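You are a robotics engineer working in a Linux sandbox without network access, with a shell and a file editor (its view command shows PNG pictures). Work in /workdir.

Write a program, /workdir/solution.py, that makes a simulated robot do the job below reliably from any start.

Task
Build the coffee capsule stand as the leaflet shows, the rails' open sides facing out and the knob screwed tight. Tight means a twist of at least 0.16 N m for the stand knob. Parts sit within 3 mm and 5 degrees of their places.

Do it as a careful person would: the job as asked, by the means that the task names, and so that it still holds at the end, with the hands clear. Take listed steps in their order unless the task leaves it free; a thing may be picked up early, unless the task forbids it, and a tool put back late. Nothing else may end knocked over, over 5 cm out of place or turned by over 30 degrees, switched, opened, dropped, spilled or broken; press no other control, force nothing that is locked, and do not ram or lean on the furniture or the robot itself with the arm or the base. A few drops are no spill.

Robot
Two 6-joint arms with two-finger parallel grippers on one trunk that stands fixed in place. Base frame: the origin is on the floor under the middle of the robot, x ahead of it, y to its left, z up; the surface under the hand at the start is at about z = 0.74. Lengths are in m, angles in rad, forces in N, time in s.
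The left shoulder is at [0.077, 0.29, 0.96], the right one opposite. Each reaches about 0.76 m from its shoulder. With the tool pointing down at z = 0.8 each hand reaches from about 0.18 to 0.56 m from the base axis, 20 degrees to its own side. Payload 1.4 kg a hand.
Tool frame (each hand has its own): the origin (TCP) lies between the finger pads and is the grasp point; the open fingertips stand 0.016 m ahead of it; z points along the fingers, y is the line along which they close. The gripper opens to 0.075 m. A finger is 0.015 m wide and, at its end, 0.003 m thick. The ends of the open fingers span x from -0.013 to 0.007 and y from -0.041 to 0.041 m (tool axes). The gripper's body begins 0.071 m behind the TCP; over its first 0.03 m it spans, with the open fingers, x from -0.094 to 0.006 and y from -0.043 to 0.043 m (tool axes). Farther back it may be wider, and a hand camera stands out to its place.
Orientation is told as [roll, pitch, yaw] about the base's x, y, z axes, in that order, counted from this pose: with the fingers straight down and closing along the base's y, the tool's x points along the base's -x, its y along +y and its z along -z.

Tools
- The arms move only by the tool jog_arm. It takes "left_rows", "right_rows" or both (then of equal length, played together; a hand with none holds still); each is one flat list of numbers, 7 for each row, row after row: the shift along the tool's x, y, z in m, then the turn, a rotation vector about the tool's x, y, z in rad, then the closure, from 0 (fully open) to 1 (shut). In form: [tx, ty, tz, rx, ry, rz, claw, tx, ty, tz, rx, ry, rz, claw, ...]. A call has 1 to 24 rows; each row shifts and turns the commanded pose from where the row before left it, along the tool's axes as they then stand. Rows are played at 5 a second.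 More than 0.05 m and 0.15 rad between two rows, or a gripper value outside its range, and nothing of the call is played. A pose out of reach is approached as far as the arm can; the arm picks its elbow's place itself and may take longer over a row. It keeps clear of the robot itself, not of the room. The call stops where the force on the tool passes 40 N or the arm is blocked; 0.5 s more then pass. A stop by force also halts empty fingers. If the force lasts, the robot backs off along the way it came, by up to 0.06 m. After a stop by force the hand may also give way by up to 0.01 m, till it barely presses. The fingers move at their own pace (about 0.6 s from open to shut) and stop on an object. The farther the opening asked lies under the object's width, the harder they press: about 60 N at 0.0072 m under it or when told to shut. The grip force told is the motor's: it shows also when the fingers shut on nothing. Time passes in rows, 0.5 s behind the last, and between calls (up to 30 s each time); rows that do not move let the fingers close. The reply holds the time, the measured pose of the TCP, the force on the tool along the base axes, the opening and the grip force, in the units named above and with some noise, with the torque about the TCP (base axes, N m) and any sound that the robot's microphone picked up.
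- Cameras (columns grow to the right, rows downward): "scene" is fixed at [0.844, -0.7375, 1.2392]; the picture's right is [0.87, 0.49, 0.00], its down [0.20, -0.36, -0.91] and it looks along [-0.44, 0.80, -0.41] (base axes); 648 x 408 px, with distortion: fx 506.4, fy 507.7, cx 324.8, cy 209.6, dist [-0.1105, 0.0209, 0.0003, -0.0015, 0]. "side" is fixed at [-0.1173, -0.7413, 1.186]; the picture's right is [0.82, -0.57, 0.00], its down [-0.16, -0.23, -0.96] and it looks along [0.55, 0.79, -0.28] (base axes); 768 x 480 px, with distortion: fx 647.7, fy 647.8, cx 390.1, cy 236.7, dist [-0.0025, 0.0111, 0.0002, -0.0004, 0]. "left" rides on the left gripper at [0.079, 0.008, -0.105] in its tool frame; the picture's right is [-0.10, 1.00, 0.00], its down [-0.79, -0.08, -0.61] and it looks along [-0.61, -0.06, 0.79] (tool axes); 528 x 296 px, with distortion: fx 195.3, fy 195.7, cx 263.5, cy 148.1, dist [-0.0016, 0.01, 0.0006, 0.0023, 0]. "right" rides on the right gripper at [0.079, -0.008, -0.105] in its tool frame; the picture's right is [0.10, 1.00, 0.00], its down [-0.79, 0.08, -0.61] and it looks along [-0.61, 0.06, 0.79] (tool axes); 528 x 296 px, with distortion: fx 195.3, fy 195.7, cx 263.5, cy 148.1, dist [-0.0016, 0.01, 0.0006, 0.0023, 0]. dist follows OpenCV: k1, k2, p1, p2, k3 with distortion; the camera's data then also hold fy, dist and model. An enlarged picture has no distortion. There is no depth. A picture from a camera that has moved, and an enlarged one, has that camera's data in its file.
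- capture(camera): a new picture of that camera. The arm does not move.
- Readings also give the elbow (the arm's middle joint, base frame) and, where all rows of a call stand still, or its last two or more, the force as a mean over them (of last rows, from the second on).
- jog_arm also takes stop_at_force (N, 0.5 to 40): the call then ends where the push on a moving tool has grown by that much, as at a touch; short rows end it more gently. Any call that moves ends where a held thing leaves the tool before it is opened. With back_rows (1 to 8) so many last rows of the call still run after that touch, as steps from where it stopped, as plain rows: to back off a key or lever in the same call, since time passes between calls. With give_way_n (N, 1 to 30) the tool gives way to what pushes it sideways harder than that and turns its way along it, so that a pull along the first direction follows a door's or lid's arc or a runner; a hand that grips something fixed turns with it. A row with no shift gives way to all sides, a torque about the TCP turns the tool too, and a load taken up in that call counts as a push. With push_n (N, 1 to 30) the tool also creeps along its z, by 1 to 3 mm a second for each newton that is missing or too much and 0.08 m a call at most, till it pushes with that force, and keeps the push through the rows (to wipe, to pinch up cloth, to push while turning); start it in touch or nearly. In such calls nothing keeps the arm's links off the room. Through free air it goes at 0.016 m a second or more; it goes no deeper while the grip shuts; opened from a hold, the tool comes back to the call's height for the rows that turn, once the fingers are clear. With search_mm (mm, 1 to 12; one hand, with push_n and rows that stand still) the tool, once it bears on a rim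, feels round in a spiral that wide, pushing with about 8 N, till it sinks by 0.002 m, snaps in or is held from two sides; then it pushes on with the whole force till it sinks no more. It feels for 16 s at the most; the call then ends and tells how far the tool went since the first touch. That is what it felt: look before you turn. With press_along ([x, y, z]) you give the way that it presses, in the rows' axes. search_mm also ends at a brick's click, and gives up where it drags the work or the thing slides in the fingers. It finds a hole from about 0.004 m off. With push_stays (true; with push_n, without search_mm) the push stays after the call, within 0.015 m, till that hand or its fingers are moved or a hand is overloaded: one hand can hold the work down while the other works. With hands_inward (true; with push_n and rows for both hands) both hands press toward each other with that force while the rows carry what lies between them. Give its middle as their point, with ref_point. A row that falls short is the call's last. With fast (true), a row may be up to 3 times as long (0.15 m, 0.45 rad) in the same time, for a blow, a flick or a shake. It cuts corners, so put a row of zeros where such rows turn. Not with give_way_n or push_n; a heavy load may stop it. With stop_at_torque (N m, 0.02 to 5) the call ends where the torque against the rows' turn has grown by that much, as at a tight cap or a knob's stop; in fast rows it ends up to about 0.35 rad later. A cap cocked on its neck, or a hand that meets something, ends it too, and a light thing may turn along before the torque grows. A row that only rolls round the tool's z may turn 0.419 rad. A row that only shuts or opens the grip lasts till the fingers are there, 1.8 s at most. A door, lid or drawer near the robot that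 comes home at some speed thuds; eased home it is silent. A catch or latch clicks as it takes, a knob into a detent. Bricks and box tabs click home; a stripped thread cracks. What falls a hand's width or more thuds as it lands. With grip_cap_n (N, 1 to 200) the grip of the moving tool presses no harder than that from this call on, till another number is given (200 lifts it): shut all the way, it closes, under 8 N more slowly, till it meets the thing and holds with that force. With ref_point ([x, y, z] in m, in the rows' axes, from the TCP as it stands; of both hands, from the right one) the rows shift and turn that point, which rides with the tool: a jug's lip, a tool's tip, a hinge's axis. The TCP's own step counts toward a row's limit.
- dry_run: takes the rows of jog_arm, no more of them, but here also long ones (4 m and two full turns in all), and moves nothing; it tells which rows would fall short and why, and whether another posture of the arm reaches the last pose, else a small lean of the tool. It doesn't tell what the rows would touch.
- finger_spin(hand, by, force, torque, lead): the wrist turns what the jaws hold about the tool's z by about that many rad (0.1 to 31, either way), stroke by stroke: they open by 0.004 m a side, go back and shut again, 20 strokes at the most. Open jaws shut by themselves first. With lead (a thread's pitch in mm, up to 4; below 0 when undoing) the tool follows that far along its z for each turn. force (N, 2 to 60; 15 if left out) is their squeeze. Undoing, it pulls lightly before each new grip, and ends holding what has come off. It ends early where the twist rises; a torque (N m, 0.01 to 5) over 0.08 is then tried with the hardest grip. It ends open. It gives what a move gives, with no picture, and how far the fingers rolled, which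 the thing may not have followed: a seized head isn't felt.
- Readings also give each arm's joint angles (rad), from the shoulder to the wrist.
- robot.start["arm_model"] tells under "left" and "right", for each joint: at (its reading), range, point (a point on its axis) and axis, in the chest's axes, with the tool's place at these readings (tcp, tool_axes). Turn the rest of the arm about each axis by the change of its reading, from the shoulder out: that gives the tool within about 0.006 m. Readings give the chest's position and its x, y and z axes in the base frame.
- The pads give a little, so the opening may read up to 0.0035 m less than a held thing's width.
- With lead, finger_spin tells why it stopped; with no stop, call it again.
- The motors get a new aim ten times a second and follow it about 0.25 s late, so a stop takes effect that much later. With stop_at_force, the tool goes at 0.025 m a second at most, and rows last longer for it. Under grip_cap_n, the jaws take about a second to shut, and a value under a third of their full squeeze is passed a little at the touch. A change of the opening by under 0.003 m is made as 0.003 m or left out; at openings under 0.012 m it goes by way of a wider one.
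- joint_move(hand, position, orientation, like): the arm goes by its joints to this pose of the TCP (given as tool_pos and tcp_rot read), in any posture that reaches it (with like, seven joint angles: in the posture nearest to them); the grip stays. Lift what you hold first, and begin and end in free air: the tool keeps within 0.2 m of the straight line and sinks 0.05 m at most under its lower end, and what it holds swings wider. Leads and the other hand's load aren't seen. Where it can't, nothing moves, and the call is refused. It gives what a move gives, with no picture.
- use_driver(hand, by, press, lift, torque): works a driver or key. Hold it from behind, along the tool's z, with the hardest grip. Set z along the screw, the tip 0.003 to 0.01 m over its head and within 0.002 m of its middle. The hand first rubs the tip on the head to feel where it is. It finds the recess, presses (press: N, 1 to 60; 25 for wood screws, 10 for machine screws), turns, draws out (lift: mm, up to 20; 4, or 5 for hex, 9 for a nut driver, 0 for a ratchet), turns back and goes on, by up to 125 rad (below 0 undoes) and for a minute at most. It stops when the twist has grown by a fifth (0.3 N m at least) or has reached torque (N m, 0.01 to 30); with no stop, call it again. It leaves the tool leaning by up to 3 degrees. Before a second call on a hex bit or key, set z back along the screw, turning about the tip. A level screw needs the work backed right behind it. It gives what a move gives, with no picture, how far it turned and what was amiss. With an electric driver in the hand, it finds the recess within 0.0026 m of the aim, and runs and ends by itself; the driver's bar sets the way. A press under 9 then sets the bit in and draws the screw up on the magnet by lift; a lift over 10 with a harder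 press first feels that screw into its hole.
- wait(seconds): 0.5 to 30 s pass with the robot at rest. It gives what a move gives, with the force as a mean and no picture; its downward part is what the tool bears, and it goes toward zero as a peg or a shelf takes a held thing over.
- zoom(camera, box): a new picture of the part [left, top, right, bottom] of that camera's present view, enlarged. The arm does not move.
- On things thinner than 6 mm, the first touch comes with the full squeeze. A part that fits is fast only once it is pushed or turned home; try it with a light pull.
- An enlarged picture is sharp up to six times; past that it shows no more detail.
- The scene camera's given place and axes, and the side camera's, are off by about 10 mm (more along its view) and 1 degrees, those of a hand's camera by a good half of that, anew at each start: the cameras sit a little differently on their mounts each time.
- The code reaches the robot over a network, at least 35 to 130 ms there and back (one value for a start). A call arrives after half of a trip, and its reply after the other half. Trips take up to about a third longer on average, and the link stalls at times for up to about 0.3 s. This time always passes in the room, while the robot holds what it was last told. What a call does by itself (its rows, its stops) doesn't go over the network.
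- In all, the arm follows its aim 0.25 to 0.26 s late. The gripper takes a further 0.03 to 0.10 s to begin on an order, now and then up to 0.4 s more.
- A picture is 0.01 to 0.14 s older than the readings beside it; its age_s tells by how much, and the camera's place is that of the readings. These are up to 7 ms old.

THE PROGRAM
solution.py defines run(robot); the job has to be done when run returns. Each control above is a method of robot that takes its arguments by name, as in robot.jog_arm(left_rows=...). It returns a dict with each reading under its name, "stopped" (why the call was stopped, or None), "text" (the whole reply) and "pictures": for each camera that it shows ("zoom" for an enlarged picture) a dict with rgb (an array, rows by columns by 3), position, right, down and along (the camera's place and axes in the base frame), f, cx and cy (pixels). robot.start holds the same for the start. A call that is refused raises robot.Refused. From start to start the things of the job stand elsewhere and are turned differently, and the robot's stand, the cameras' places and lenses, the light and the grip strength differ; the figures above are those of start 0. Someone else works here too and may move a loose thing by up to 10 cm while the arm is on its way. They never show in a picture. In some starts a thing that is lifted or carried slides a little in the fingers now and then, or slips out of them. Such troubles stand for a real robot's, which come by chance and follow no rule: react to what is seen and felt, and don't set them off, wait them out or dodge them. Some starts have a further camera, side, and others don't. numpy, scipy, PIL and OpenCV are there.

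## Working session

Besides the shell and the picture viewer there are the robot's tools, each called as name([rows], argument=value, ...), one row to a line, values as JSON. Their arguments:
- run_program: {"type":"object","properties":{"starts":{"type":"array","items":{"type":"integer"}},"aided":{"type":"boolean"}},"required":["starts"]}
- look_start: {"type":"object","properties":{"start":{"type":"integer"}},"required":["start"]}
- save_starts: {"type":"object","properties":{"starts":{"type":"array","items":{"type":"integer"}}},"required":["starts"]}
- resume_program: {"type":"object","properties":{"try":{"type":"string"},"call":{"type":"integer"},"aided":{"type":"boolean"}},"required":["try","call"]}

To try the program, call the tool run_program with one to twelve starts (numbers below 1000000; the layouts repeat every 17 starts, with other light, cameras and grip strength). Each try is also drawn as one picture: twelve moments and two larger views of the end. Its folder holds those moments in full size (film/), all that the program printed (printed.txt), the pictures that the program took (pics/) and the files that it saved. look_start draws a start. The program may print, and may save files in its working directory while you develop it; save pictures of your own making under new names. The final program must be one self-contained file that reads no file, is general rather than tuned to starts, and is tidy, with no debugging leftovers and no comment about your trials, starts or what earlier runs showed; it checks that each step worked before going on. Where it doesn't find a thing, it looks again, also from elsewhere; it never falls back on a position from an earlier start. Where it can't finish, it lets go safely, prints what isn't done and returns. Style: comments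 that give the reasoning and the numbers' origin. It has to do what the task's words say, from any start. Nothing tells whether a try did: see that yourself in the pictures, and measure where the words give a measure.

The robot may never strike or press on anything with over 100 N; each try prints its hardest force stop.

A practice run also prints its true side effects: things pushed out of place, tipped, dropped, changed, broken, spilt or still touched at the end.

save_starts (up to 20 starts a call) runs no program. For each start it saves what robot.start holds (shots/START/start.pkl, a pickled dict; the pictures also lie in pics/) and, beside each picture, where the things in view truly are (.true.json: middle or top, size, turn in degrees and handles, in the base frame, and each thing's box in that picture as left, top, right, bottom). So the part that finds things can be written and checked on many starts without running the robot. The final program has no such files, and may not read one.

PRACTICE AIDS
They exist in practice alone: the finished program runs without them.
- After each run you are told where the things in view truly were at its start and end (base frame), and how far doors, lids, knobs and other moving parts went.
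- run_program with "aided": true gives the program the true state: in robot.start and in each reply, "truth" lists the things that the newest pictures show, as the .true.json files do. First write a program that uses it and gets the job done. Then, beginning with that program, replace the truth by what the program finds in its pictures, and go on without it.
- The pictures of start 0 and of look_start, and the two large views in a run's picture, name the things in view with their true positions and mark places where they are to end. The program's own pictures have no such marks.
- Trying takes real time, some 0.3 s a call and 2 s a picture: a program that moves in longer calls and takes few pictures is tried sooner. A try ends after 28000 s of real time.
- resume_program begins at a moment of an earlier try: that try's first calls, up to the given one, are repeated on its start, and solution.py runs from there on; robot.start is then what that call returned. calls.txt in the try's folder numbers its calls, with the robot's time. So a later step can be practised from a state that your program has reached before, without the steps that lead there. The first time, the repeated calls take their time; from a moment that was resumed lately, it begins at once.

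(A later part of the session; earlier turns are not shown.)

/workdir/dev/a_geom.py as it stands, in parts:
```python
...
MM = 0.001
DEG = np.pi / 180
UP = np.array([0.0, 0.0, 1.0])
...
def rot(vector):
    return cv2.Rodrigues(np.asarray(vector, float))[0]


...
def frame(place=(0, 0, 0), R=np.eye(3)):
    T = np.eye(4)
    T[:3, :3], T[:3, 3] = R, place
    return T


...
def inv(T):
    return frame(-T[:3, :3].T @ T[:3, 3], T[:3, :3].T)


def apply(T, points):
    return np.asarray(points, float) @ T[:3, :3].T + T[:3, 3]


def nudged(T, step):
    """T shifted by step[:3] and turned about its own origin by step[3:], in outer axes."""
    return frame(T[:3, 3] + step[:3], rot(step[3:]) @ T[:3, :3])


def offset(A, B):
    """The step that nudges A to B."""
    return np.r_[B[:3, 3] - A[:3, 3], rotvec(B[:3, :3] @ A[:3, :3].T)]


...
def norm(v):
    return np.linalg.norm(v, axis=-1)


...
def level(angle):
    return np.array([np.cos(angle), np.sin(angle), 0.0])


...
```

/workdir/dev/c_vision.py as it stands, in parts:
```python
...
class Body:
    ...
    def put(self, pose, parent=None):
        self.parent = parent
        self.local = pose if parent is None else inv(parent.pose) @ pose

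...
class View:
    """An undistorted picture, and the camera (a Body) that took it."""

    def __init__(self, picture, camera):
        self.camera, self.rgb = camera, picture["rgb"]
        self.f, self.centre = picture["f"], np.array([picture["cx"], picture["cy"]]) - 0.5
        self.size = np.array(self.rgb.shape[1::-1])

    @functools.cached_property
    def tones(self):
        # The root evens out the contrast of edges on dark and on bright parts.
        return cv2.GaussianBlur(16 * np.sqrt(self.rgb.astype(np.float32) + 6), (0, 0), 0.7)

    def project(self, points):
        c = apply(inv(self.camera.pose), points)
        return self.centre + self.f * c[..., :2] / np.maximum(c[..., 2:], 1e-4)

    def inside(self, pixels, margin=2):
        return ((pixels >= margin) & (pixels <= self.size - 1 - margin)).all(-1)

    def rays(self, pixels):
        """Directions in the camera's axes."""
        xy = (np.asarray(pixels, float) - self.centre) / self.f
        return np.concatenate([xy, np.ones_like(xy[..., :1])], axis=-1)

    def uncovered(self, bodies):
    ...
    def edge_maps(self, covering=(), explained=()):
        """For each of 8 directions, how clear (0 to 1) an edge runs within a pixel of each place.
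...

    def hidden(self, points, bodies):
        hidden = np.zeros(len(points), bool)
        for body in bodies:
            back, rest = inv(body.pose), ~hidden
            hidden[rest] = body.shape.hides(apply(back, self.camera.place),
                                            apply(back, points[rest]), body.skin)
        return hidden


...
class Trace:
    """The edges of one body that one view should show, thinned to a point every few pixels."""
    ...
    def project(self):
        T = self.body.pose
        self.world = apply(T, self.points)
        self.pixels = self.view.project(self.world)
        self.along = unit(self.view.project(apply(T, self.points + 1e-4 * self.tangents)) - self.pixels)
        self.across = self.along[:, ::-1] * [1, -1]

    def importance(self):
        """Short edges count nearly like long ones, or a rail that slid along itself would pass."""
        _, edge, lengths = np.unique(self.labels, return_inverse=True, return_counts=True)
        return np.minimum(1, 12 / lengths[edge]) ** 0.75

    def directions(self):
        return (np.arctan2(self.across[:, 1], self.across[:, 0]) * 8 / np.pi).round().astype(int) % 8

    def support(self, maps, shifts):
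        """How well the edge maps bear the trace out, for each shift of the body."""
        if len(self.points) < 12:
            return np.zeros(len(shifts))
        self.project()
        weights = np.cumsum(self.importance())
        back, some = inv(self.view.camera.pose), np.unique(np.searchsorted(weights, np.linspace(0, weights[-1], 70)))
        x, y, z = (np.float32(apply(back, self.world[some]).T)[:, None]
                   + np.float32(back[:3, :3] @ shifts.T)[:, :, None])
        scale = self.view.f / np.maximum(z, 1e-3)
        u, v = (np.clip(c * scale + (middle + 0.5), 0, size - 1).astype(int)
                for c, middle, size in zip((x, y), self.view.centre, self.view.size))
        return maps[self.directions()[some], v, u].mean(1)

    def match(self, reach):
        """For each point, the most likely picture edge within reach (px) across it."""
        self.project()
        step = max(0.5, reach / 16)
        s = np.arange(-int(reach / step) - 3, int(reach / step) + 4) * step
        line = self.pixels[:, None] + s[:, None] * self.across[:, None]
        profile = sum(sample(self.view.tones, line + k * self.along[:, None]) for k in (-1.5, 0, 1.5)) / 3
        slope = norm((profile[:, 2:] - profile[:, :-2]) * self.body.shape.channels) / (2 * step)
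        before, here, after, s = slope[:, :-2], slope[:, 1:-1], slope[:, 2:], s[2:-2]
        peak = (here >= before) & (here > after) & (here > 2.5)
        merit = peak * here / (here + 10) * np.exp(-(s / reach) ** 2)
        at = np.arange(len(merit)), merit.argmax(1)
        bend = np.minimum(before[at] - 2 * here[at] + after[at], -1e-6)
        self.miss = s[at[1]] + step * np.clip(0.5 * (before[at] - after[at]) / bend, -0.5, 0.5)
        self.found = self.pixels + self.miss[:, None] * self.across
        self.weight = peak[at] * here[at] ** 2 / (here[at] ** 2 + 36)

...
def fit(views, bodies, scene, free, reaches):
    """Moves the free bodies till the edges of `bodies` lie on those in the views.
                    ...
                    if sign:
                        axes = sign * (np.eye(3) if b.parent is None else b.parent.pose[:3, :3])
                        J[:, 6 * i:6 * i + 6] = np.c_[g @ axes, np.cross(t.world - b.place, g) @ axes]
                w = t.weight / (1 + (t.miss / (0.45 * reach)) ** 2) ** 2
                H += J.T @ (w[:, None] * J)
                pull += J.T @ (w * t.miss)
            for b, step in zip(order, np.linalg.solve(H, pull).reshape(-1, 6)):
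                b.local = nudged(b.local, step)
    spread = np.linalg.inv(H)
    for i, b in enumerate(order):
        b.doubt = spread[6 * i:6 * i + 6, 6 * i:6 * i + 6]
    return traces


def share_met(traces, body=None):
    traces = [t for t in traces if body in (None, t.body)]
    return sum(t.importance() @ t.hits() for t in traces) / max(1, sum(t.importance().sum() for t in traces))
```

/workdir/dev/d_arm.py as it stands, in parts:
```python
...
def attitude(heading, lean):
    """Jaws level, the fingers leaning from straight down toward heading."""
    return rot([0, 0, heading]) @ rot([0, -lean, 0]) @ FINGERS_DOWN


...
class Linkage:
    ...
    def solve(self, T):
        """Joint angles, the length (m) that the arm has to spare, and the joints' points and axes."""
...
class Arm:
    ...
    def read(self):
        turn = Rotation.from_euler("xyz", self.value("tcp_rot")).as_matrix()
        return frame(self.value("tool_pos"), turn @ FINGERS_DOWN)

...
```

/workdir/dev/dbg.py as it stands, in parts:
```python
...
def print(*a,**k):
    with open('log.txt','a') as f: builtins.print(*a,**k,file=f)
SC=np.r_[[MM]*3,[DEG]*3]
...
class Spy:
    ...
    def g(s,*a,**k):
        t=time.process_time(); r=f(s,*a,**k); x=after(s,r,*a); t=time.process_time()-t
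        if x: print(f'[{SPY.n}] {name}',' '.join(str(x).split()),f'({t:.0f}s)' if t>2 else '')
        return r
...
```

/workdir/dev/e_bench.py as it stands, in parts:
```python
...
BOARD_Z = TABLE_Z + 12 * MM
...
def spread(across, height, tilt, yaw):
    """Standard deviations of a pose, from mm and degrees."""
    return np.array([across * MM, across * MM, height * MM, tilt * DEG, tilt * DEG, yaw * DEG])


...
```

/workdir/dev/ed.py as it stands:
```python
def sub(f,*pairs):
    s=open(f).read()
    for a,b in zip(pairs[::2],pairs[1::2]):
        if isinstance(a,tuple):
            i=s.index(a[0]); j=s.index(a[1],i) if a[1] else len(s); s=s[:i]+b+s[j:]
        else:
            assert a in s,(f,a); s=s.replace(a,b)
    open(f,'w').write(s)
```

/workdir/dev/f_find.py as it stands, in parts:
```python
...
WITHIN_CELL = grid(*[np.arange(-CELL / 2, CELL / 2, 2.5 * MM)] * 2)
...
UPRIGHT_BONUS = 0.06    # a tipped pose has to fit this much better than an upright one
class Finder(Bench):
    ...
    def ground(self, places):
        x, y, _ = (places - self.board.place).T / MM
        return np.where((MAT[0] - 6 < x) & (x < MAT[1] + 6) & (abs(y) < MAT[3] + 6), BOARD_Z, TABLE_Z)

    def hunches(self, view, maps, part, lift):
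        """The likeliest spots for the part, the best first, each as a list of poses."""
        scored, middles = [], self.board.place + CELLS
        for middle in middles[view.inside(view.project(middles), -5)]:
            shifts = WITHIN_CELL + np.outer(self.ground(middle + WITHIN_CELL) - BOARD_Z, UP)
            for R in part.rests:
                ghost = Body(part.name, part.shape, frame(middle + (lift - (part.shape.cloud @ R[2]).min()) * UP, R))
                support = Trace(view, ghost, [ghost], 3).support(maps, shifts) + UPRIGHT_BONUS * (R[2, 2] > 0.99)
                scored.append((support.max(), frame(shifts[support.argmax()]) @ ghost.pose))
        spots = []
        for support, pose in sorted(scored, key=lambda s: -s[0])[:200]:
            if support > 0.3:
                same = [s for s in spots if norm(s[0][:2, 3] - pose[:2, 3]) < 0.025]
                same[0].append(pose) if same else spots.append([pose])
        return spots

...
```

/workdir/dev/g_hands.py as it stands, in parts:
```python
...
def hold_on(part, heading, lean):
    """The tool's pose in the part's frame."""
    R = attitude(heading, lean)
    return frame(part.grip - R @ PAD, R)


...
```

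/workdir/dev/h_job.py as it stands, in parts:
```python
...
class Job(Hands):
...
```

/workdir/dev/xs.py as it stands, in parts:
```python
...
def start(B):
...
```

View /workdir/v/a.png

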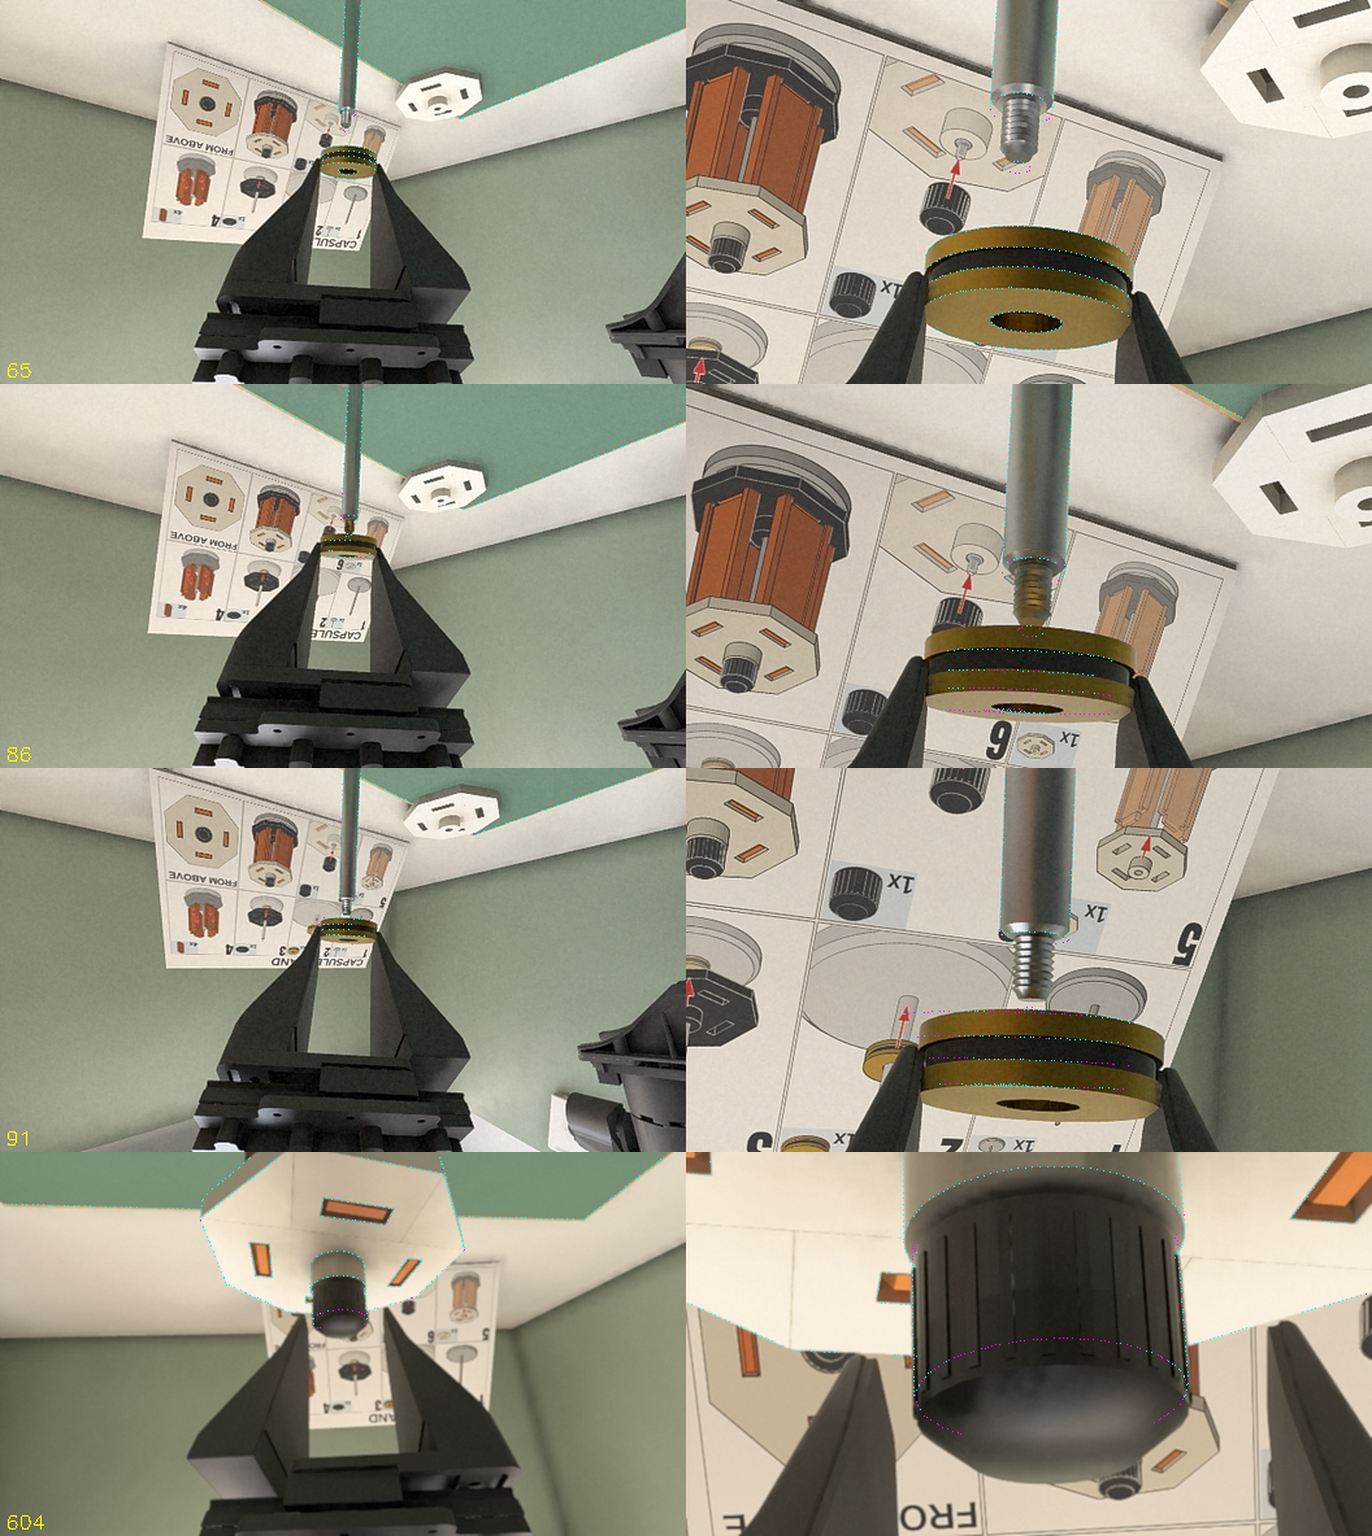

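```bash
cd /workdir/dev; cat t7.py | head -20; cat > t10.py <<'E'
import pickle,glob
exec(''.join(open(f).read() for f in sorted(glob.glob('[a-h]_*.py'))))
np.set_printoptions(precision=2,suppress=True,linewidth=200)
class R: start=pickle.load(open('../shots/0/start.pkl','rb'))
j=Job(R); SC=np.r_[[MM]*3,[DEG]*3]
L=j.left.linkage; print(L.ranges/DEG,L.upper,L.fore,L.palm,L.wrist,L.stand_off)
for arm,p,h,l,obs in ((j.left,(.465,.005),-40,35,'4.3 -1.1 8.3 -0.8 -1.7 0.4'),(j.left,(.51,0),-26,40,'3.3 -2.6 8. -0.9 -1.6 0.4'),(j.left,(.518,-.04),-31,50,'5.4 -0.9 9. -1. -2.2 0.7'),(j.left,(.509,.098),-29,35,'1.8 -3.3 8.4 -0.5 -1.5 -0.1'),(j.right,(.408,-.056),30,35,'4.4 3.3 3.4 0.9 -1. 0.3')):
    T=frame([*p,.94],attitude(h*DEG,l*DEG)); a,_,pts,ax=arm.linkage.solve(T)
    J=np.vstack([np.cross(ax,T[:3,3]-pts).T,ax.T]); print(obs)
    for K in ((80,80,80,10,10,10),(80,80,80,20,10,10),(80,80,80,40,10,10)):
        C=J/np.array(K)@J.T; print('   ',C[:,2]*1.6/SC, np.linalg.inv(C[:3,:3])[2]*MM, 1e-3/(level(h*DEG+np.pi/2)@C[:3,:3]@level(h*DEG+np.pi/2)))
E
python3 t10.py
```

```text
import sys,pickle,time; sys.path.insert(0,'/workdir')
from solution import *
class Rb: start=pickle.load(open('/workdir/shots/0/start.pkl','rb'))
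B=Bench(Rb); print(B.left.linkage.ranges/DEG,B.left.linkage.base)
PAD=np.array([0,0,.011])
def G(p,h,l): R=attitude(h*DEG,l*DEG); return frame(p-R@PAD,R)
def rng(f):
    ok=[h for h in range(-140,141,5) if f(h)]; s=''
    for h in ok:
        if h-5 not in ok: s+=f' {h}'
        if h+5 not in ok: s+=f'..{h}'
    return s
for xy in [(.41,-.05),(.46,-.1),(.46,0),(.51,-.05),(.51,.1)]:
    B.board.local=frame([*xy,BOARD_Z]); rod=B.board.place; A=B.right; B.left.hand.local=frame([.33,.42,1],attitude(0,.2)); A.hand.local=frame([.33,-.42,1],attitude(0,.2))
    print(xy,'toward',round(A.toward(rod)/DEG))
    for l in(15,25,35,45):
        print('  lean',l,'pick',[round(min(A.slack(G(r.place+z*UP,0,l)) for z in(.045,.08))/MM) for r in B.rails],[round(B.clearance(A,G(r.place+.045*UP,0,l),B.rails+B.holders)/MM) for r in B.rails[:2]],
          'slot',rng(lambda h:A.slack(G(rod+.165*UP-.04*level(h*DEG),h,l))>.012 and B.clearance(A,G(rod+.138*UP-.04*level(h*DEG),h,l),B.rails[:1],52)>.006),
          '| knob',[rng(lambda h:a.slack(G(rod+.197*UP,h,l))>.012 and B.clearance(a,G(rod+.19*UP,h,l),B.rails+[B.foot],40)>.01) for a in B.arms])
[[-148.  173.]
 [ -88.  118.]
 [   2.  175.]
 [ -88.   88.]
 [   2.  178.]
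 [-118.  118.]] 0.26398827625483673 0.2522790518453722 0.07403845106532908 [-0.04  0.   -0.17] 0.020019240744843427
4.3 -1.1 8.3 -0.8 -1.7 0.4
    [ 4.47 -3.31  8.76 -1.12 -1.52 -0.02] [-0.14  0.11  0.3 ] 0.1638060201608456
    [ 3.   -2.27  7.93 -0.85 -1.14 -0.02] [-0.18  0.13  0.31] 0.1642089348991164
    [ 2.27 -1.74  7.52 -0.71 -0.95 -0.02] [-0.23  0.17  0.32] 0.16441113647252492
3.3 -2.6 8. -0.9 -1.6 0.4
    [ 5.07 -3.25 10.46 -1.16 -1.77  0.05] [-0.16  0.1   0.26] 0.15072721484079074
    [ 3.4  -2.09  9.32 -0.85 -1.32  0.05] [-0.19  0.12  0.27] 0.15196084276678404
    [ 2.57 -1.51  8.75 -0.69 -1.1   0.05] [-0.24  0.15  0.28] 0.1525852603227907
5.4 -0.9 9. -1. -2.2 0.7
    [ 5.5  -4.   13.14 -1.5  -2.01  0.05] [-0.21  0.14  0.25] 0.14225719899470077
    [ 3.65 -2.57 11.22 -1.07 -1.45  0.05] [-0.24  0.16  0.26] 0.14275522215981853
    [ 2.73 -1.86 10.26 -0.85 -1.17  0.05] [-0.28  0.2   0.27] 0.14300554366899598
1.8 -3.3 8.4 -0.5 -1.5 -0.1
    [ 5.07 -2.34  8.58 -0.78 -1.7  -0.02] [-0.17  0.08  0.31] 0.16660517564923433
    [ 3.42 -1.62  7.76 -0.59 -1.28 -0.02] [-0.21  0.1   0.32] 0.16722396571424916
    [ 2.59 -1.26  7.35 -0.5  -1.06 -0.02] [-0.26  0.13  0.33] 0.16753508764480146
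4.4 3.3 3.4 0.9 -1. 0.3
    [ 4.69  3.22  7.34  1.02 -1.47 -0.03] [-0.21 -0.13  0.41] 0.19077798676547425
    [ 3.23  2.17  6.52  0.75 -1.1  -0.03] [-0.25 -0.17  0.43] 0.19172511036896808
    [ 2.5   1.64  6.11  0.61 -0.91 -0.03] [-0.32 -0.21  0.45] 0.19220220746602062
```

```bash
cd /workdir; for r in 009 010 011; do echo == $r; cat runs/${r}_start12/log.txt runs/${r}_start12/printed.txt 2>/dev/null | grep -i "twist\|tighten\|cream" | tail -34 | sed 's/  */ /g' | cut -c1-110; done 2>&1 | tail -60
```

```text
== 009
PLAN cream disc left 34.99999999999999 -32.99999999999999 -22.655450776533407
 [289] look l [ 0.26 0.73 0.71 -0.13 -0.1 0.26] board:0.99 foot:0.97 cream:0.99 0.2s
 [292] look l [0. 1.01 0.14 0.01 0.01 0.05] board:0.97 foot:0.98 cream:0.97 0.2s
 [298] look l [-0.46 -0.57 -0.82 -0.04 0.09 -0.06] board:1.00 foot:0.99 cream:0.97 0.2s
 thread(B,B.cream,CREAM_SEAT,bearing_of(B.black.pose[:3,0])+np.arange(4)*np.pi/2); outside('scene',rod+.1*UP,.
== 010
== 011
 [24] try cream disc [685.5 47.8 739.7] tilt 0.6 yaw 71 0.29 465
 [24] try cream disc [679. 25.7 739.5] tilt 1.8 yaw 85 0.32 432
 [25] try cream disc [685. 22. 740.3] tilt 2.4 yaw -2 0.30 444
 [30] try cream disc [552.6 227.9 752.3] tilt 0.1 yaw 72 1.05 424
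 [30] try cream disc [552.6 227.9 752.3] tilt 0.1 yaw 72 1.05 426
 [30] try cream disc [552.6 227.9 752.3] tilt 0.1 yaw 72 1.05 423
 [30] try cream disc [552.5 227.9 752.4] tilt 0.1 yaw 27 0.78 459
 [30] try cream disc [552.5 227.9 752.4] tilt 0.1 yaw 27 0.78 459
 [30] try cream disc [552.5 227.9 752.4] tilt 0.1 yaw 27 0.78 459
[30] search cream disc [552.6 227.9 752.3] tilt 0.1 yaw 72 (4s)
[368] plan cream disc left lean 40 from -33 to seat -22 
 [373] look l 1.8/0.4 board:100 foot:93 cream:99(2.7/0.2)
 [376] look l 0.9/0.0 board:100 foot:95 cream:97(1.0/0.2)
 [384] try cream disc [464.2 8.9 901.5] tilt 1.1 yaw 89 0.47 179
 [385] try cream disc [464.5 8. 901.7] tilt 1.2 yaw 178 0.46 174
 [386] try cream disc [461.7 10.1 901.2] tilt 1.4 yaw -94 0.44 175
 [387] try cream disc [465. 8.9 902.2] tilt 1.6 yaw -0 0.43 175
 [388] try cream disc [553.4 228.3 768.6] tilt 2.2 yaw 70 0.19 715
 [389] try cream disc [546. 230. 751.5] tilt 0.2 yaw 72 1.02 623
 [389] try cream disc [546. 230. 751.5] tilt 0.3 yaw 72 1.02 623
 [389] try cream disc [546. 230. 751.5] tilt 0.2 yaw 72 1.02 623
 [389] try cream disc [545.9 230.1 751.6] tilt 0.3 yaw 27 0.67 640
 [389] try cream disc [545.9 230.1 751.6] tilt 0.3 yaw 27 0.67 639
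 [389] try cream disc [546. 230. 751.5] tilt 0.3 yaw 72 1.02 623
[389] search cream disc [546. 230. 751.5] tilt 0.2 yaw 72 
[389] plan cream disc left lean 40 from -33 to seat -22 
 [393] look l 0.9/0.2 board:100 foot:94 cream:98(0.8/0.2)
 [396] look l 1.1/0.1 board:99 foot:97 cream:97(0.9/0.2)
 [402] look l 0.9/0.1 board:99 foot:99 *cream:96(0.3/0.1)
 [406] look l 1.3/0.4 board:100 foot:100(1.9/0.0) rail:100(0.3/0.5) rail:96(0.3/1.3) rail:92(0.9/0.6) rail:100
 [411] look l 0.7/0.3 board:100 foot:100(1.0/0.0) rail:100(0.2/0.0) rail:96(0.2/0.4) rail:97(0.3/0.3) rail:91(
 [428] look l 0.2/0.1 board:100 foot:100(0.4/0.0) rail:94(0.1/3.4) rail:95(0.1/0.4) rail:88(0.4/0.3) rail:100(
 [434] look l 0.4/0.1 board:100 foot:100(0.5/0.0) rail:100(0.5/0.7) rail:94(0.2/0.1) rail:91(0.2/0.2) rail:95(
 [457] look l 1.6/0.3 board:100 foot:96(0.5/0.0) black:94(0.4/0.8) rail:89(0.2/0.1) rail:92(0.8/0.7) rail:100(
```

```bash
cd /workdir; cat runs/010_start12/printed.txt | tail -42 | sed 's/  */ /g' | cut -c1-140; echo; tail -22 runs/011_start12/printed.txt | sed 's/  */ /g' | cut -c1-140
```

```text
Traceback (most recent call last):
 File "solution.py", line 1066, in run
 B.sight(A,K,spread(1,2,2,2)); print(' knob',(K.place-tip)/MM,tilt_of(K.pose)/DEG,tru('knob'))
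 ~~~~~~~^^^^^^^^^^^^^^^^^^^^^
 File "solution.py", line 918, in sight
 raise Trouble(f"the {part.name} is not where it was")
<run_path>.Trouble: the knob is not where it was
```

```bash
cd /workdir; grep -v " look \| try " runs/010_start12/log.txt | tail -36 | sed 's/  */ /g' | cut -c1-150; echo; grep -v " look \| try " runs/011_start12/log.txt | tail -26  | sed 's/  */ /g' | cut -c1-150
```

```text
 knob [-0.3 0.12 -7.3 ] 0.1709494270971235 [([0.46, 0.0, 0.941], -65.0, 0)]
[300] s20 h -22 off [-0.56 0.03 -7.35] lead [-2.46 -0.89] F [-0.4 -0.3 0.2] Mz 0.09 27.0 [([0.46, -0.001, 0.941], -94.0, 0)]
[301] s20 h -52 off [-1.11 0.15 -7.47] lead [-2.42 -0.83] F [-3.1 1.6 -0.2] Mz 0.04 27.0 [([0.46, 0.0, 0.941], -124.0, 0)]
[302] s20 h -82 off [-0.5 1.1 -7.48] lead [-2.61 -0.46] F [-3.7 0.9 0.1] Mz 0.1 27.0 [([0.46, 0.0, 0.941], -155.0, 0)]
 knob [ 0.14 -0.05 -8.1 ] 0.39367589756653243 [([0.46, 0.0, 0.941], -155.0, 0)]
[314] s21 h -22 off [-1.06 -0.82 -8.21] lead [-3.07 -1. ] F [ 2.2 -0.8 1. ] Mz 0.06 27.0 [([0.46, -0.001, 0.941], 176.0, 0)]
[315] s21 h -52 off [-1.46 -0.47 -8.24] lead [-3.18 -0.83] F [-2.3 1.3 0.4] Mz 0.04 27.0 [([0.46, -0.001, 0.941], 146.0, 0)]
[316] s21 h -82 off [-0.97 0.38 -8.43] lead [-3.08 -0.89] F [-3. 1.9 -1. ] Mz 0.06 27.0 [([0.46, -0.001, 0.941], 116.0, 0)]
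 knob [ 0.12 -0.1 -8.37] 0.45210811022543146 [([0.46, -0.001, 0.941], 116.0, 0)]
[328] s22 h -22 off [-1.23 -1.08 -8.33] lead [-3.55 -0.81] F [-1.1 0.1 1.4] Mz 0.05 27.0 [([0.46, -0.001, 0.941], 87.0, 0)]
[329] s22 h -52 off [-2.02 -1.03 -8.36] lead [-3.51 -1.12] F [-1.9 1.6 -0.4] Mz 0.06 27.0 [([0.46, -0.001, 0.941], 57.0, 0)]
[330] s22 h -82 off [-2.09 -0.6 -8.19] lead [-3.8 -0.57] F [ 6.6 -3.3 1.7] Mz 0.0 27.0 [([0.46, -0.001, 0.941], 26.0, 0)]
 knob [ 0.12 -0.1 -8.51] 0.4526099897426619 [([0.46, -0.001, 0.941], 26.0, 0)]
[343] s23 h -22 off [-0.71 -0.87 -8.62] lead [-2.69 -1.09] F [ 2.1 -2. 0.9] Mz 0.07 27.3 [([0.46, -0.001, 0.941], -3.0, 0)]
[344] s23 h -52 off [-1.29 -0.73 -8.56] lead [-2.89 -0.87] F [-2.5 1.2 0.3] Mz 0.06 27.3 [([0.46, -0.001, 0.941], -33.0, 0)]
[345] s23 h -82 off [-0.83 0.28 -8.89] lead [-2.59 -0.78] F [-1.9 1.4 -0.5] Mz 0.04 27.0 [([0.46, -0.001, 0.94], -63.0, 0)]
 knob [ 0.39 -0.07 -8.95] 0.5951556709613065 [([0.46, -0.001, 0.94], -63.0, 0)]
[356] s24 h -22 off [-1.66 -1.47 -9.16] lead [-2.72 -0.87] F [ 0.4 -0.4 0.9] Mz 0.06 27.3 [([0.46, -0.001, 0.94], -92.0, 0)]
[357] s24 h -52 off [-2.42 -1.17 -9.29] lead [-2.84 -2.04] F [-3.9 1.1 -0.7] Mz 0.22 27.3 [([0.46, -0.001, 0.94], -119.0, 0)]
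[358] s24 h -82 off [-1.4 -2.18 -9. ] lead [-3.32 -1.88] F [-2.8 0.4 -0.6] Mz 0.3 27.0 [([0.46, -0.001, 0.94], -125.0, 0)]
 knob [ 0.03 -0.05 -8.95] 0.340155047083707 [([0.46, -0.001, 0.94], -125.0, 0)]
[371] s25 h -22 off [ 2.24 -3.03 -8.97] lead [-3.81 -1.71] F [ 2.2 -1.9 1.1] Mz 0.19 26.7 [([0.46, -0.001, 0.94], -125.0, 0)]
[372] s25 h -52 off [ 0.38 -5.98 -8.97] lead [-3.84 -1.65] F [-1.8 -0.1 0.2] Mz 0.24 27.0 [([0.458, 0.0, 0.94], -129.0, 0)]
[373] s25 h -82 off [-3.99 -2.92 -9.05] lead [-3.79 -1.7 ] F [-4.4 0.8 0.2] Mz 0.27 27.0 [([0.457, 0.001, 0.94], -132.0, 0)]
 knob [-3.2 -0.1 -9.22] 0.3250834540209036 [([0.457, 0.001, 0.94], -132.0, 0)]
[384] s26 h -22 off [-1.68 -2.48 -8.87] lead [-1.78 -2.24] F [ 1.6 -3. 0.5] Mz 0.29 27.3 [([0.457, 0.001, 0.94], -132.0, 0)]
[385] s26 h -52 off [-5.24 0.09 -8.64] lead [-1.64 -1.54] F [-2. -0.2 -0.3] Mz 0.21 27.0 [([0.457, 0.001, 0.94], -133.0, 0)]
[386] s26 h -82 off [-6.22 5.15 -8.39] lead [-1.66 -2. ] F [-3.4 0.6 0.3] Mz 0.3 27.3 [([0.457, 0.001, 0.94], -133.0, 0)]
 knob [-2.55 -0.1 -9.2 ] 0.7378714748788525 [([0.457, 0.001, 0.94], -133.0, 0)]
[397] s27 h -22 off [-0.57 -2.92 -8.81] lead [-1.85 -2.34] F [ 2.3 -1.3 0.1] Mz 0.26 27.3 [([0.456, 0.001, 0.94], -133.0, 0)]
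[398] s27 h -52 off [-4.94 -1. -8.89] lead [-1.37 -1.73] F [-1.7 0.5 0.6] Mz 0.23 27.0 [([0.456, 0.001, 0.94], -133.0, 0)]
[399] s27 h -82 off [-6.97 4.76 -8.74] lead [-1.59 -2.06] F [-4.3 1.4 -0.9] Mz 0.25 27.3 [([0.456, 0.001, 0.94], -133.0, 0)]
 knob [-2.76 -0.35 -8.97] 0.5945329180230139 [([0.456, 0.001, 0.94], -133.0, 0)]
[408] s28 h -22 off [-2.03 -2.85 -8.77] lead [-1.73 -3.04] F [ 0.7 -3.1 1.3] Mz 0.5 27.0 [([0.457, -0.001, 0.94], -150.0, 0)]
[409] s28 h -52 off [-4.24 1.06 -8.86] lead [-1.43 -2.81] F [-2.3 1.4 0.3] Mz 0.37 27.0 [([0.457, 0.004, 0.94], -180.0, 0)]
[410] s28 h -82 off [-0.17 2.84 -8.61] lead [-1.85 -2.27] F [ 1.9 -1.9 0.9] Mz 0.35 27.0 [([0.462, 0.005, 0.94], 150.0, 0)]

Trying again: the rail is nowhere to be seen.
[1618] TROUBLE the rail is nowhere to be seen search<advance<build
Trying again: the rail is nowhere to be seen.
[1746] TROUBLE the rail is nowhere to be seen search<advance<build
Trying again: the rail is nowhere to be seen.
[1875] TROUBLE the rail is nowhere to be seen search<advance<build
Trying again: the rail is nowhere to be seen.
[2005] TROUBLE the rail is nowhere to be seen search<advance<build
Trying again: the rail is nowhere to be seen.
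[2134] TROUBLE the rail is nowhere to be seen search<advance<build
Trying again: the rail is nowhere to be seen.
[2263] TROUBLE the rail is nowhere to be seen search<advance<build
Trying again: the rail is nowhere to be seen.
[2392] TROUBLE the rail is nowhere to be seen search<advance<build
Trying again: the rail is nowhere to be seen.
[2521] TROUBLE the rail is nowhere to be seen search<advance<build
Trying again: the rail is nowhere to be seen.
[2650] TROUBLE the rail is nowhere to be seen search<advance<build
Trying again: the rail is nowhere to be seen.
[2780] TROUBLE the rail is nowhere to be seen search<advance<build
Trying again: the rail is nowhere to be seen.
[2909] TROUBLE the rail is nowhere to be seen search<advance<build
Trying again: the rail is nowhere to be seen.
[2909] TROUBLE too many tries have failed build
Stopped, as too many tries have failed. Not done: rail, knob
cpu 2207 wall 6525
```

```bash
cd /workdir/dev; mkdir -p old12; cp [a-h]_*.py dbg.py old12/; python3 - <<'E'
from ed import sub
sub('c_vision.py',
'''    def hidden(self, points, bodies):''',
'''    @functools.cached_property
    def edge_odds(self):
        """Edge maps for several allowances (px), less what a hit by chance would earn thereabouts."""
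        maps, odds = self.edge_maps(), {}
        for allowance in (1, 2, 3, 5):
            wide = [cv2.dilate(m, np.ones((2 * allowance - 1,) * 2)) for m in maps]
            odds[allowance] = np.array([cv2.blur(m, (3, 3)) - 0.7 * cv2.blur(m, (41, 41)) for m in wide])
        return odds

    def hidden(self, points, bodies):''',
('    def support(self, maps, shifts):','    def match('),
'''    def support(self, maps, poses):
        """How well the edge maps bear the trace out, for each of many poses of the body."""
        if len(self.points) < 12:
            return np.zeros(len(poses))
        self.project()
        weights = np.cumsum(self.importance())
        some = np.unique(np.searchsorted(weights, np.linspace(0, weights[-1], 80)))
        seen = np.float32(inv(self.view.camera.pose) @ poses).transpose(1, 0, 2)
        x, y, z = seen[:3] @ np.float32(np.c_[self.points[some], np.ones(len(some))].T)
        scale = self.view.f / np.maximum(z, 1e-3)
        u, v = (np.clip(c * scale + (middle + 0.5), 0, size - 1).astype(int)
                for c, middle, size in zip((x, y), self.view.centre, self.view.size))
        return maps[self.directions()[some], v, u].mean(1)

''',
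'''def share_met(''',
'''def seek(views, part, scene, doubt):
    """Moves the part to its likeliest pose within some times doubt, a spread as in fit.

    fit alone may settle on the wrong one of several parallel edges. Here poses are drawn at
    random and the best of them are bred on, with ever less allowance for a miss.
    """
    rng, traces = np.random.default_rng(0), [Trace(view, part, scene) for view in views]
    pivot = part.pose @ inv(part.local) @ frame(apply(part.local, part.grip))
    draws = rng.standard_normal((6000, 6)) * rng.choice([0.3, 1, 2, 3], (6000, 1))
    for allowance in (5, 3, 2, 1, 1):
        moves = np.tile(np.eye(4), (len(draws), 1, 1))
        moves[:, :3, 3] = draws[:, :3] * doubt[:3]
        moves[:, :3, :3] = Rotation.from_rotvec(draws[:, 3:] * doubt[3:]).as_matrix()
        poses = pivot @ moves @ (inv(pivot) @ part.pose)
        # Log odds: neighbouring edge points are not independent, and the prior has long tails.
        odds = sum(min(t.importance().sum() / 2, 80) * t.support(t.view.edge_odds[allowance], poses) for t in traces)
        best = np.argsort(5 * np.log1p((draws ** 2).sum(1) / 4) - odds)[:50]
        scatter = 0.1 * allowance * np.linspace(0, 1.5, 40)[:, None, None]
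        draws = (draws[best] + scatter * rng.standard_normal((40, 50, 6))).reshape(-1, 6)
    part.put(poses[best[0]], part.parent)


def share_met(''',
'''    spread = np.linalg.inv(H)
    for i, b in enumerate(order):
        b.doubt = spread[6 * i:6 * i + 6, 6 * i:6 * i + 6]
''','')
sub('f_find.py',
'''            shifts = WITHIN_CELL + np.outer(self.ground(middle + WITHIN_CELL) - BOARD_Z, UP)
''','''            shifts = np.zeros((len(WITHIN_CELL), 4, 4))
            shifts[:, :3, 3] = WITHIN_CELL + np.outer(self.ground(middle + WITHIN_CELL) - BOARD_Z, UP)
''',
'''                support = Trace(view, ghost, [ghost], 3).support(maps, shifts) + UPRIGHT_BONUS * (R[2, 2] > 0.99)
                scored.append((support.max(), frame(shifts[support.argmax()]) @ ghost.pose))
''','''                poses = ghost.pose + shifts
                support = Trace(view, ghost, [ghost], 3).support(maps, poses) + UPRIGHT_BONUS * (R[2, 2] > 0.99)
                scored.append((support.max(), poses[support.argmax()]))
''')
E
grep -n "\.doubt" *.py; cd ../runs/012_start1; ls pics | sed -n 9,20p | tr '\n' ' '; awk '$4=="zoom"{n++; if ($1==65||$1==86||$1==91||$1==107||$1==604) print $1,n}' calls.txt
```

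```text
t1.py:58:        if 0: print(run[-3:],h[0],np.array(e['r'][h+'_joint angles'])[[0,1,3,4,5,6]],'w',d[:3]/MM,d[3:]/DEG,'tool',R.T@d[:3]/MM,R.T@d[3:]/DEG,'%.2f sd%.1f'%(share_met(tr),np.sqrt(np.trace(hand.doubt[:3,:3]))/MM))
t1.py:59:        out.append(dict(run=run,h=h,q=e['r'][h+'_joint angles'],T=T,true=hand.local,cov=hand.doubt,met=share_met(tr),model=D['start']['arm_model'][h]))
t4.py:44:for c,M,_ in sets: d=offset(M,c.local); print(d[:3]/MM,d[3:]/DEG,np.sqrt(np.diag(c.doubt))/np.r_[[MM]*3,[DEG]*3])
005_zoom.json 005_zoom.png 006_zoom.json 006_zoom.png 008_zoom.json 008_zoom.png 010_zoom.json 010_zoom.png 013_zoom.json 013_zoom.png 014_zoom.json 014_zoom.png 65 43
86 47
91 49
107 51
604 189
```

```bash
cd /workdir/dev; grep find_mount ../runs/012_start1/log.txt; cat > t11.py <<'E'
import pickle,glob,json,time
exec(''.join(open(f).read() for f in sorted(glob.glob('[a-h]_*.py'))))
np.set_printoptions(precision=1,suppress=True,linewidth=200)
class R: start=pickle.load(open('../shots/1/start.pkl','rb'))
j=Job(R); SC=np.r_[[MM]*3,[DEG]*3]; A=j.right
import re
m=np.array([float(x) for x in re.findall(r'\[(.*?)\]',[l for l in open('../runs/012_start1/log.txt') if 'find_mount' in l][-1])[1].split()])
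A.camera.local=nudged(A.told_mount,m*SC)
def V(n):
    p=json.load(open(f'../runs/012_start1/pics/{n+1:03d}_zoom.json')); p['rgb']=cv2.imread(f'../runs/012_start1/pics/{n+1:03d}_zoom.png')[...,::-1]; return View(p,A.camera)
HELD=np.array([2.5,.5,2.5,.6,6,.6])*SC
rng=np.random.default_rng(1)
for P,lean,calls in ((j.ring,40,(65,86,91,107)),(j.black,35,(155,172)),(j.rails[0],30,(214,217)),(j.knob,40,(429,436))):
  for n in calls:
    views=[V(n-1),V(n)]; out=[]
    L0=inv(hold_on(P,0,lean*DEG))
    for k in range(12):
        P.parent=A.hand; d=rng.standard_normal(6)*HELD*1.5*(k>0); g=frame(apply(L0,P.grip)); P.local=g@frame(d[:3],rot(d[3:]))@inv(g)@L0; L=P.local
        t=time.time(); seek(views,P,[A.hand,P],HELD); t=time.time()-t; S=P.local
        tr=fit(views,[P],[A.hand,P],{P:(L,HELD+.001)},(4,3,2,2))
        if k==0: print(n,offset(L0,P.local)/SC,'icp',offset(S,P.local)/SC,'%.2fs'%t); L0=P.local
        out.append('%.0f/%.1f'%(100*share_met(tr),norm(offset(L0,P.local)[:3])/MM))
    print('   ',*out)
E
python3 t11.py
```

```text
[4] find_mount 0.9922732784300223 [-6. 0.3 6.3 0. 0.1 -0.1] 
[11] find_mount 0.9761688600327622 [ 0.7 -0. -3.9 0.1 0. -0.1] Traceback (most recent call last):
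  File "/workdir/dev/t11.py", line 15, in <module>
    views=[V(n-1),V(n)]; out=[]
           ~^^^^^
  File "/workdir/dev/t11.py", line 10, in V
    p=json.load(open(f'../runs/012_start1/pics/{n+1:03d}_zoom.json')); p['rgb']=cv2.imread(f'../runs/012_start1/pics/{n+1:03d}_zoom.png')[...,::-1]; return View(p,A.camera)
                ~~~~^^^^^^^^^^^^^^^^^^^^^^^^^^^^^^^^^^^^^^^^^^^^^^^^
FileNotFoundError: [Errno 2] No such file or directory: '../runs/012_start1/pics/065_zoom.json'
```

```bash
cd /workdir/dev; sed -i "s|    p=json.load.*|    Z=[int(l.split()[0]) for l in open('../runs/012_start1/calls.txt') if 'zoom' in l]; f=sorted(glob.glob('../runs/012_start1/pics/*_zoom.png'))[Z.index(n)]; p=json.load(open(f[:-3]+'json')); p['rgb']=cv2.imread(f)[...,::-1]; return View(p,A.camera)|" t11.py; ls ../runs/012_start1/pics/*_zoom.png | wc -l; grep -c zoom ../runs/012_start1/calls.txt;  ls ../runs/012_start1/pics/ | grep -v zoom | grep png | tr '\n' ' '; python3 t11.py
```

```text
244
244
000_left.png 000_right.png 000_scene.png 000_side.png 65 [ 2.9  0.1  1.8  0.3  0.3 -0.3] icp [ 0.2  0.  -0.4  0.4  0.1  0.1] 0.21s
    98/0.0 98/0.0 98/0.0 98/0.0 99/0.1 98/0.0 99/0.1 98/0.0 98/0.0 98/0.1 98/0.0 99/0.1
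86 [ 3.9  0.   0.3  0.7  8.8 -0.8] icp [ 0.2 -0.3 -0.3  0.2 -0.  -0.3] 0.21s
    97/0.0 97/0.1 97/0.1 82/1.9 97/0.0 97/0.1 97/0.1 97/0.0 66/13.5 97/0.0 97/0.1 97/0.1
91 [ 3.9  0.   0.3  0.7  8.8 -0.8] icp [-0.3 -0.1  0.3  0.4 -0.4 -0.1] 0.18s
    98/0.0 98/0.0 75/6.0 58/4.8 98/0.0 69/3.6 62/1.6 99/0.0 59/3.2 98/0.1 98/0.0 99/0.0
107 [ 3.8  0.   0.3  0.7  8.5 -0.8] icp [ 0.4 -0.3 -0.4  0.3  0.6 -0.4] 0.18s
    98/0.0 98/0.0 98/0.1 98/0.1 62/2.4 75/3.0 98/0.0 98/0.0 98/0.1 69/6.7 98/0.1 98/0.1
155 [-0.9  0.1 -0.3  0.  -0.3 -0.1] icp [-0.3  0.1  0.3 -0.1 -0.2 -0.2] 0.17s
    93/0.0 93/0.0 93/0.0 93/0.0 93/0.0 93/0.0 93/0.0 93/0.0 93/0.0 93/0.0 93/0.0 93/0.0
172 [ 0.2  0.2 -1.3 -0.   2.9 -0. ] icp [-0.   0.   0.3  0.1  0.  -0.1] 0.18s
    93/0.0 93/0.0 93/0.0 93/0.0 93/0.0 93/0.0 93/0.0 93/0.0 93/0.0 93/0.0 93/0.0 93/0.0
214 [-0.5  0.1 -1.   0.2 -0.1  0.2] icp [ 0.2  0.1 -0.3  0.  -0.3  0.3] 0.17s
    95/0.0 95/0.1 94/0.2 95/0.0 95/0.1 95/0.0 95/0.0 95/0.0 95/0.1 95/0.0 95/0.0 95/0.0
217 [-0.6  0.2 -0.9  0.1 -0.1  0.1] icp [ 0.5  0.  -0.7  0.2 -0.5  0.4] 0.17s
    95/0.0 96/0.0 96/0.0 96/0.0 96/0.0 95/0.1 95/0.1 96/0.0 95/0.0 95/0.1 95/0.0 95/0.0
429 [ 0.5 -0.1  1.6  0.7  0.5 -0.6] icp [-0.3 -0.1  1.   0.7  1.1 -0.7] 0.17s
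    46/0.0 45/1.5 47/11.2 49/4.3 43/7.0 41/9.8 48/1.2 50/4.8 43/2.1 49/8.0 50/1.5 41/2.6
436 [ 2.4  0.1 -2.1  0.1  1.2 -0.1] icp [ 1.   0.  -1.7 -0.1 -0.3 -0.1] 0.16s
    62/0.0 66/6.0 57/4.2 67/3.5 52/2.2 57/1.2 64/3.9 63/0.5 67/3.9 68/4.0 42/6.8 60/3.4
```

```bash
cd /workdir; python3 - <<'E'
import cv2,numpy as np
ims=[cv2.imread(f'runs/012_start1/d/{n}.png')[:,528+60:528+468] for n in ('0423','0429','0451','0468','0656','0732')]
ims=[cv2.resize(i,None,fx=1.3,fy=1.3,interpolation=cv2.INTER_NEAREST) for i in ims]
cv2.imwrite('v/a.png',np.vstack([np.hstack(ims[:3]),np.hstack(ims[3:])]))
E
```

```text
(no output)
```

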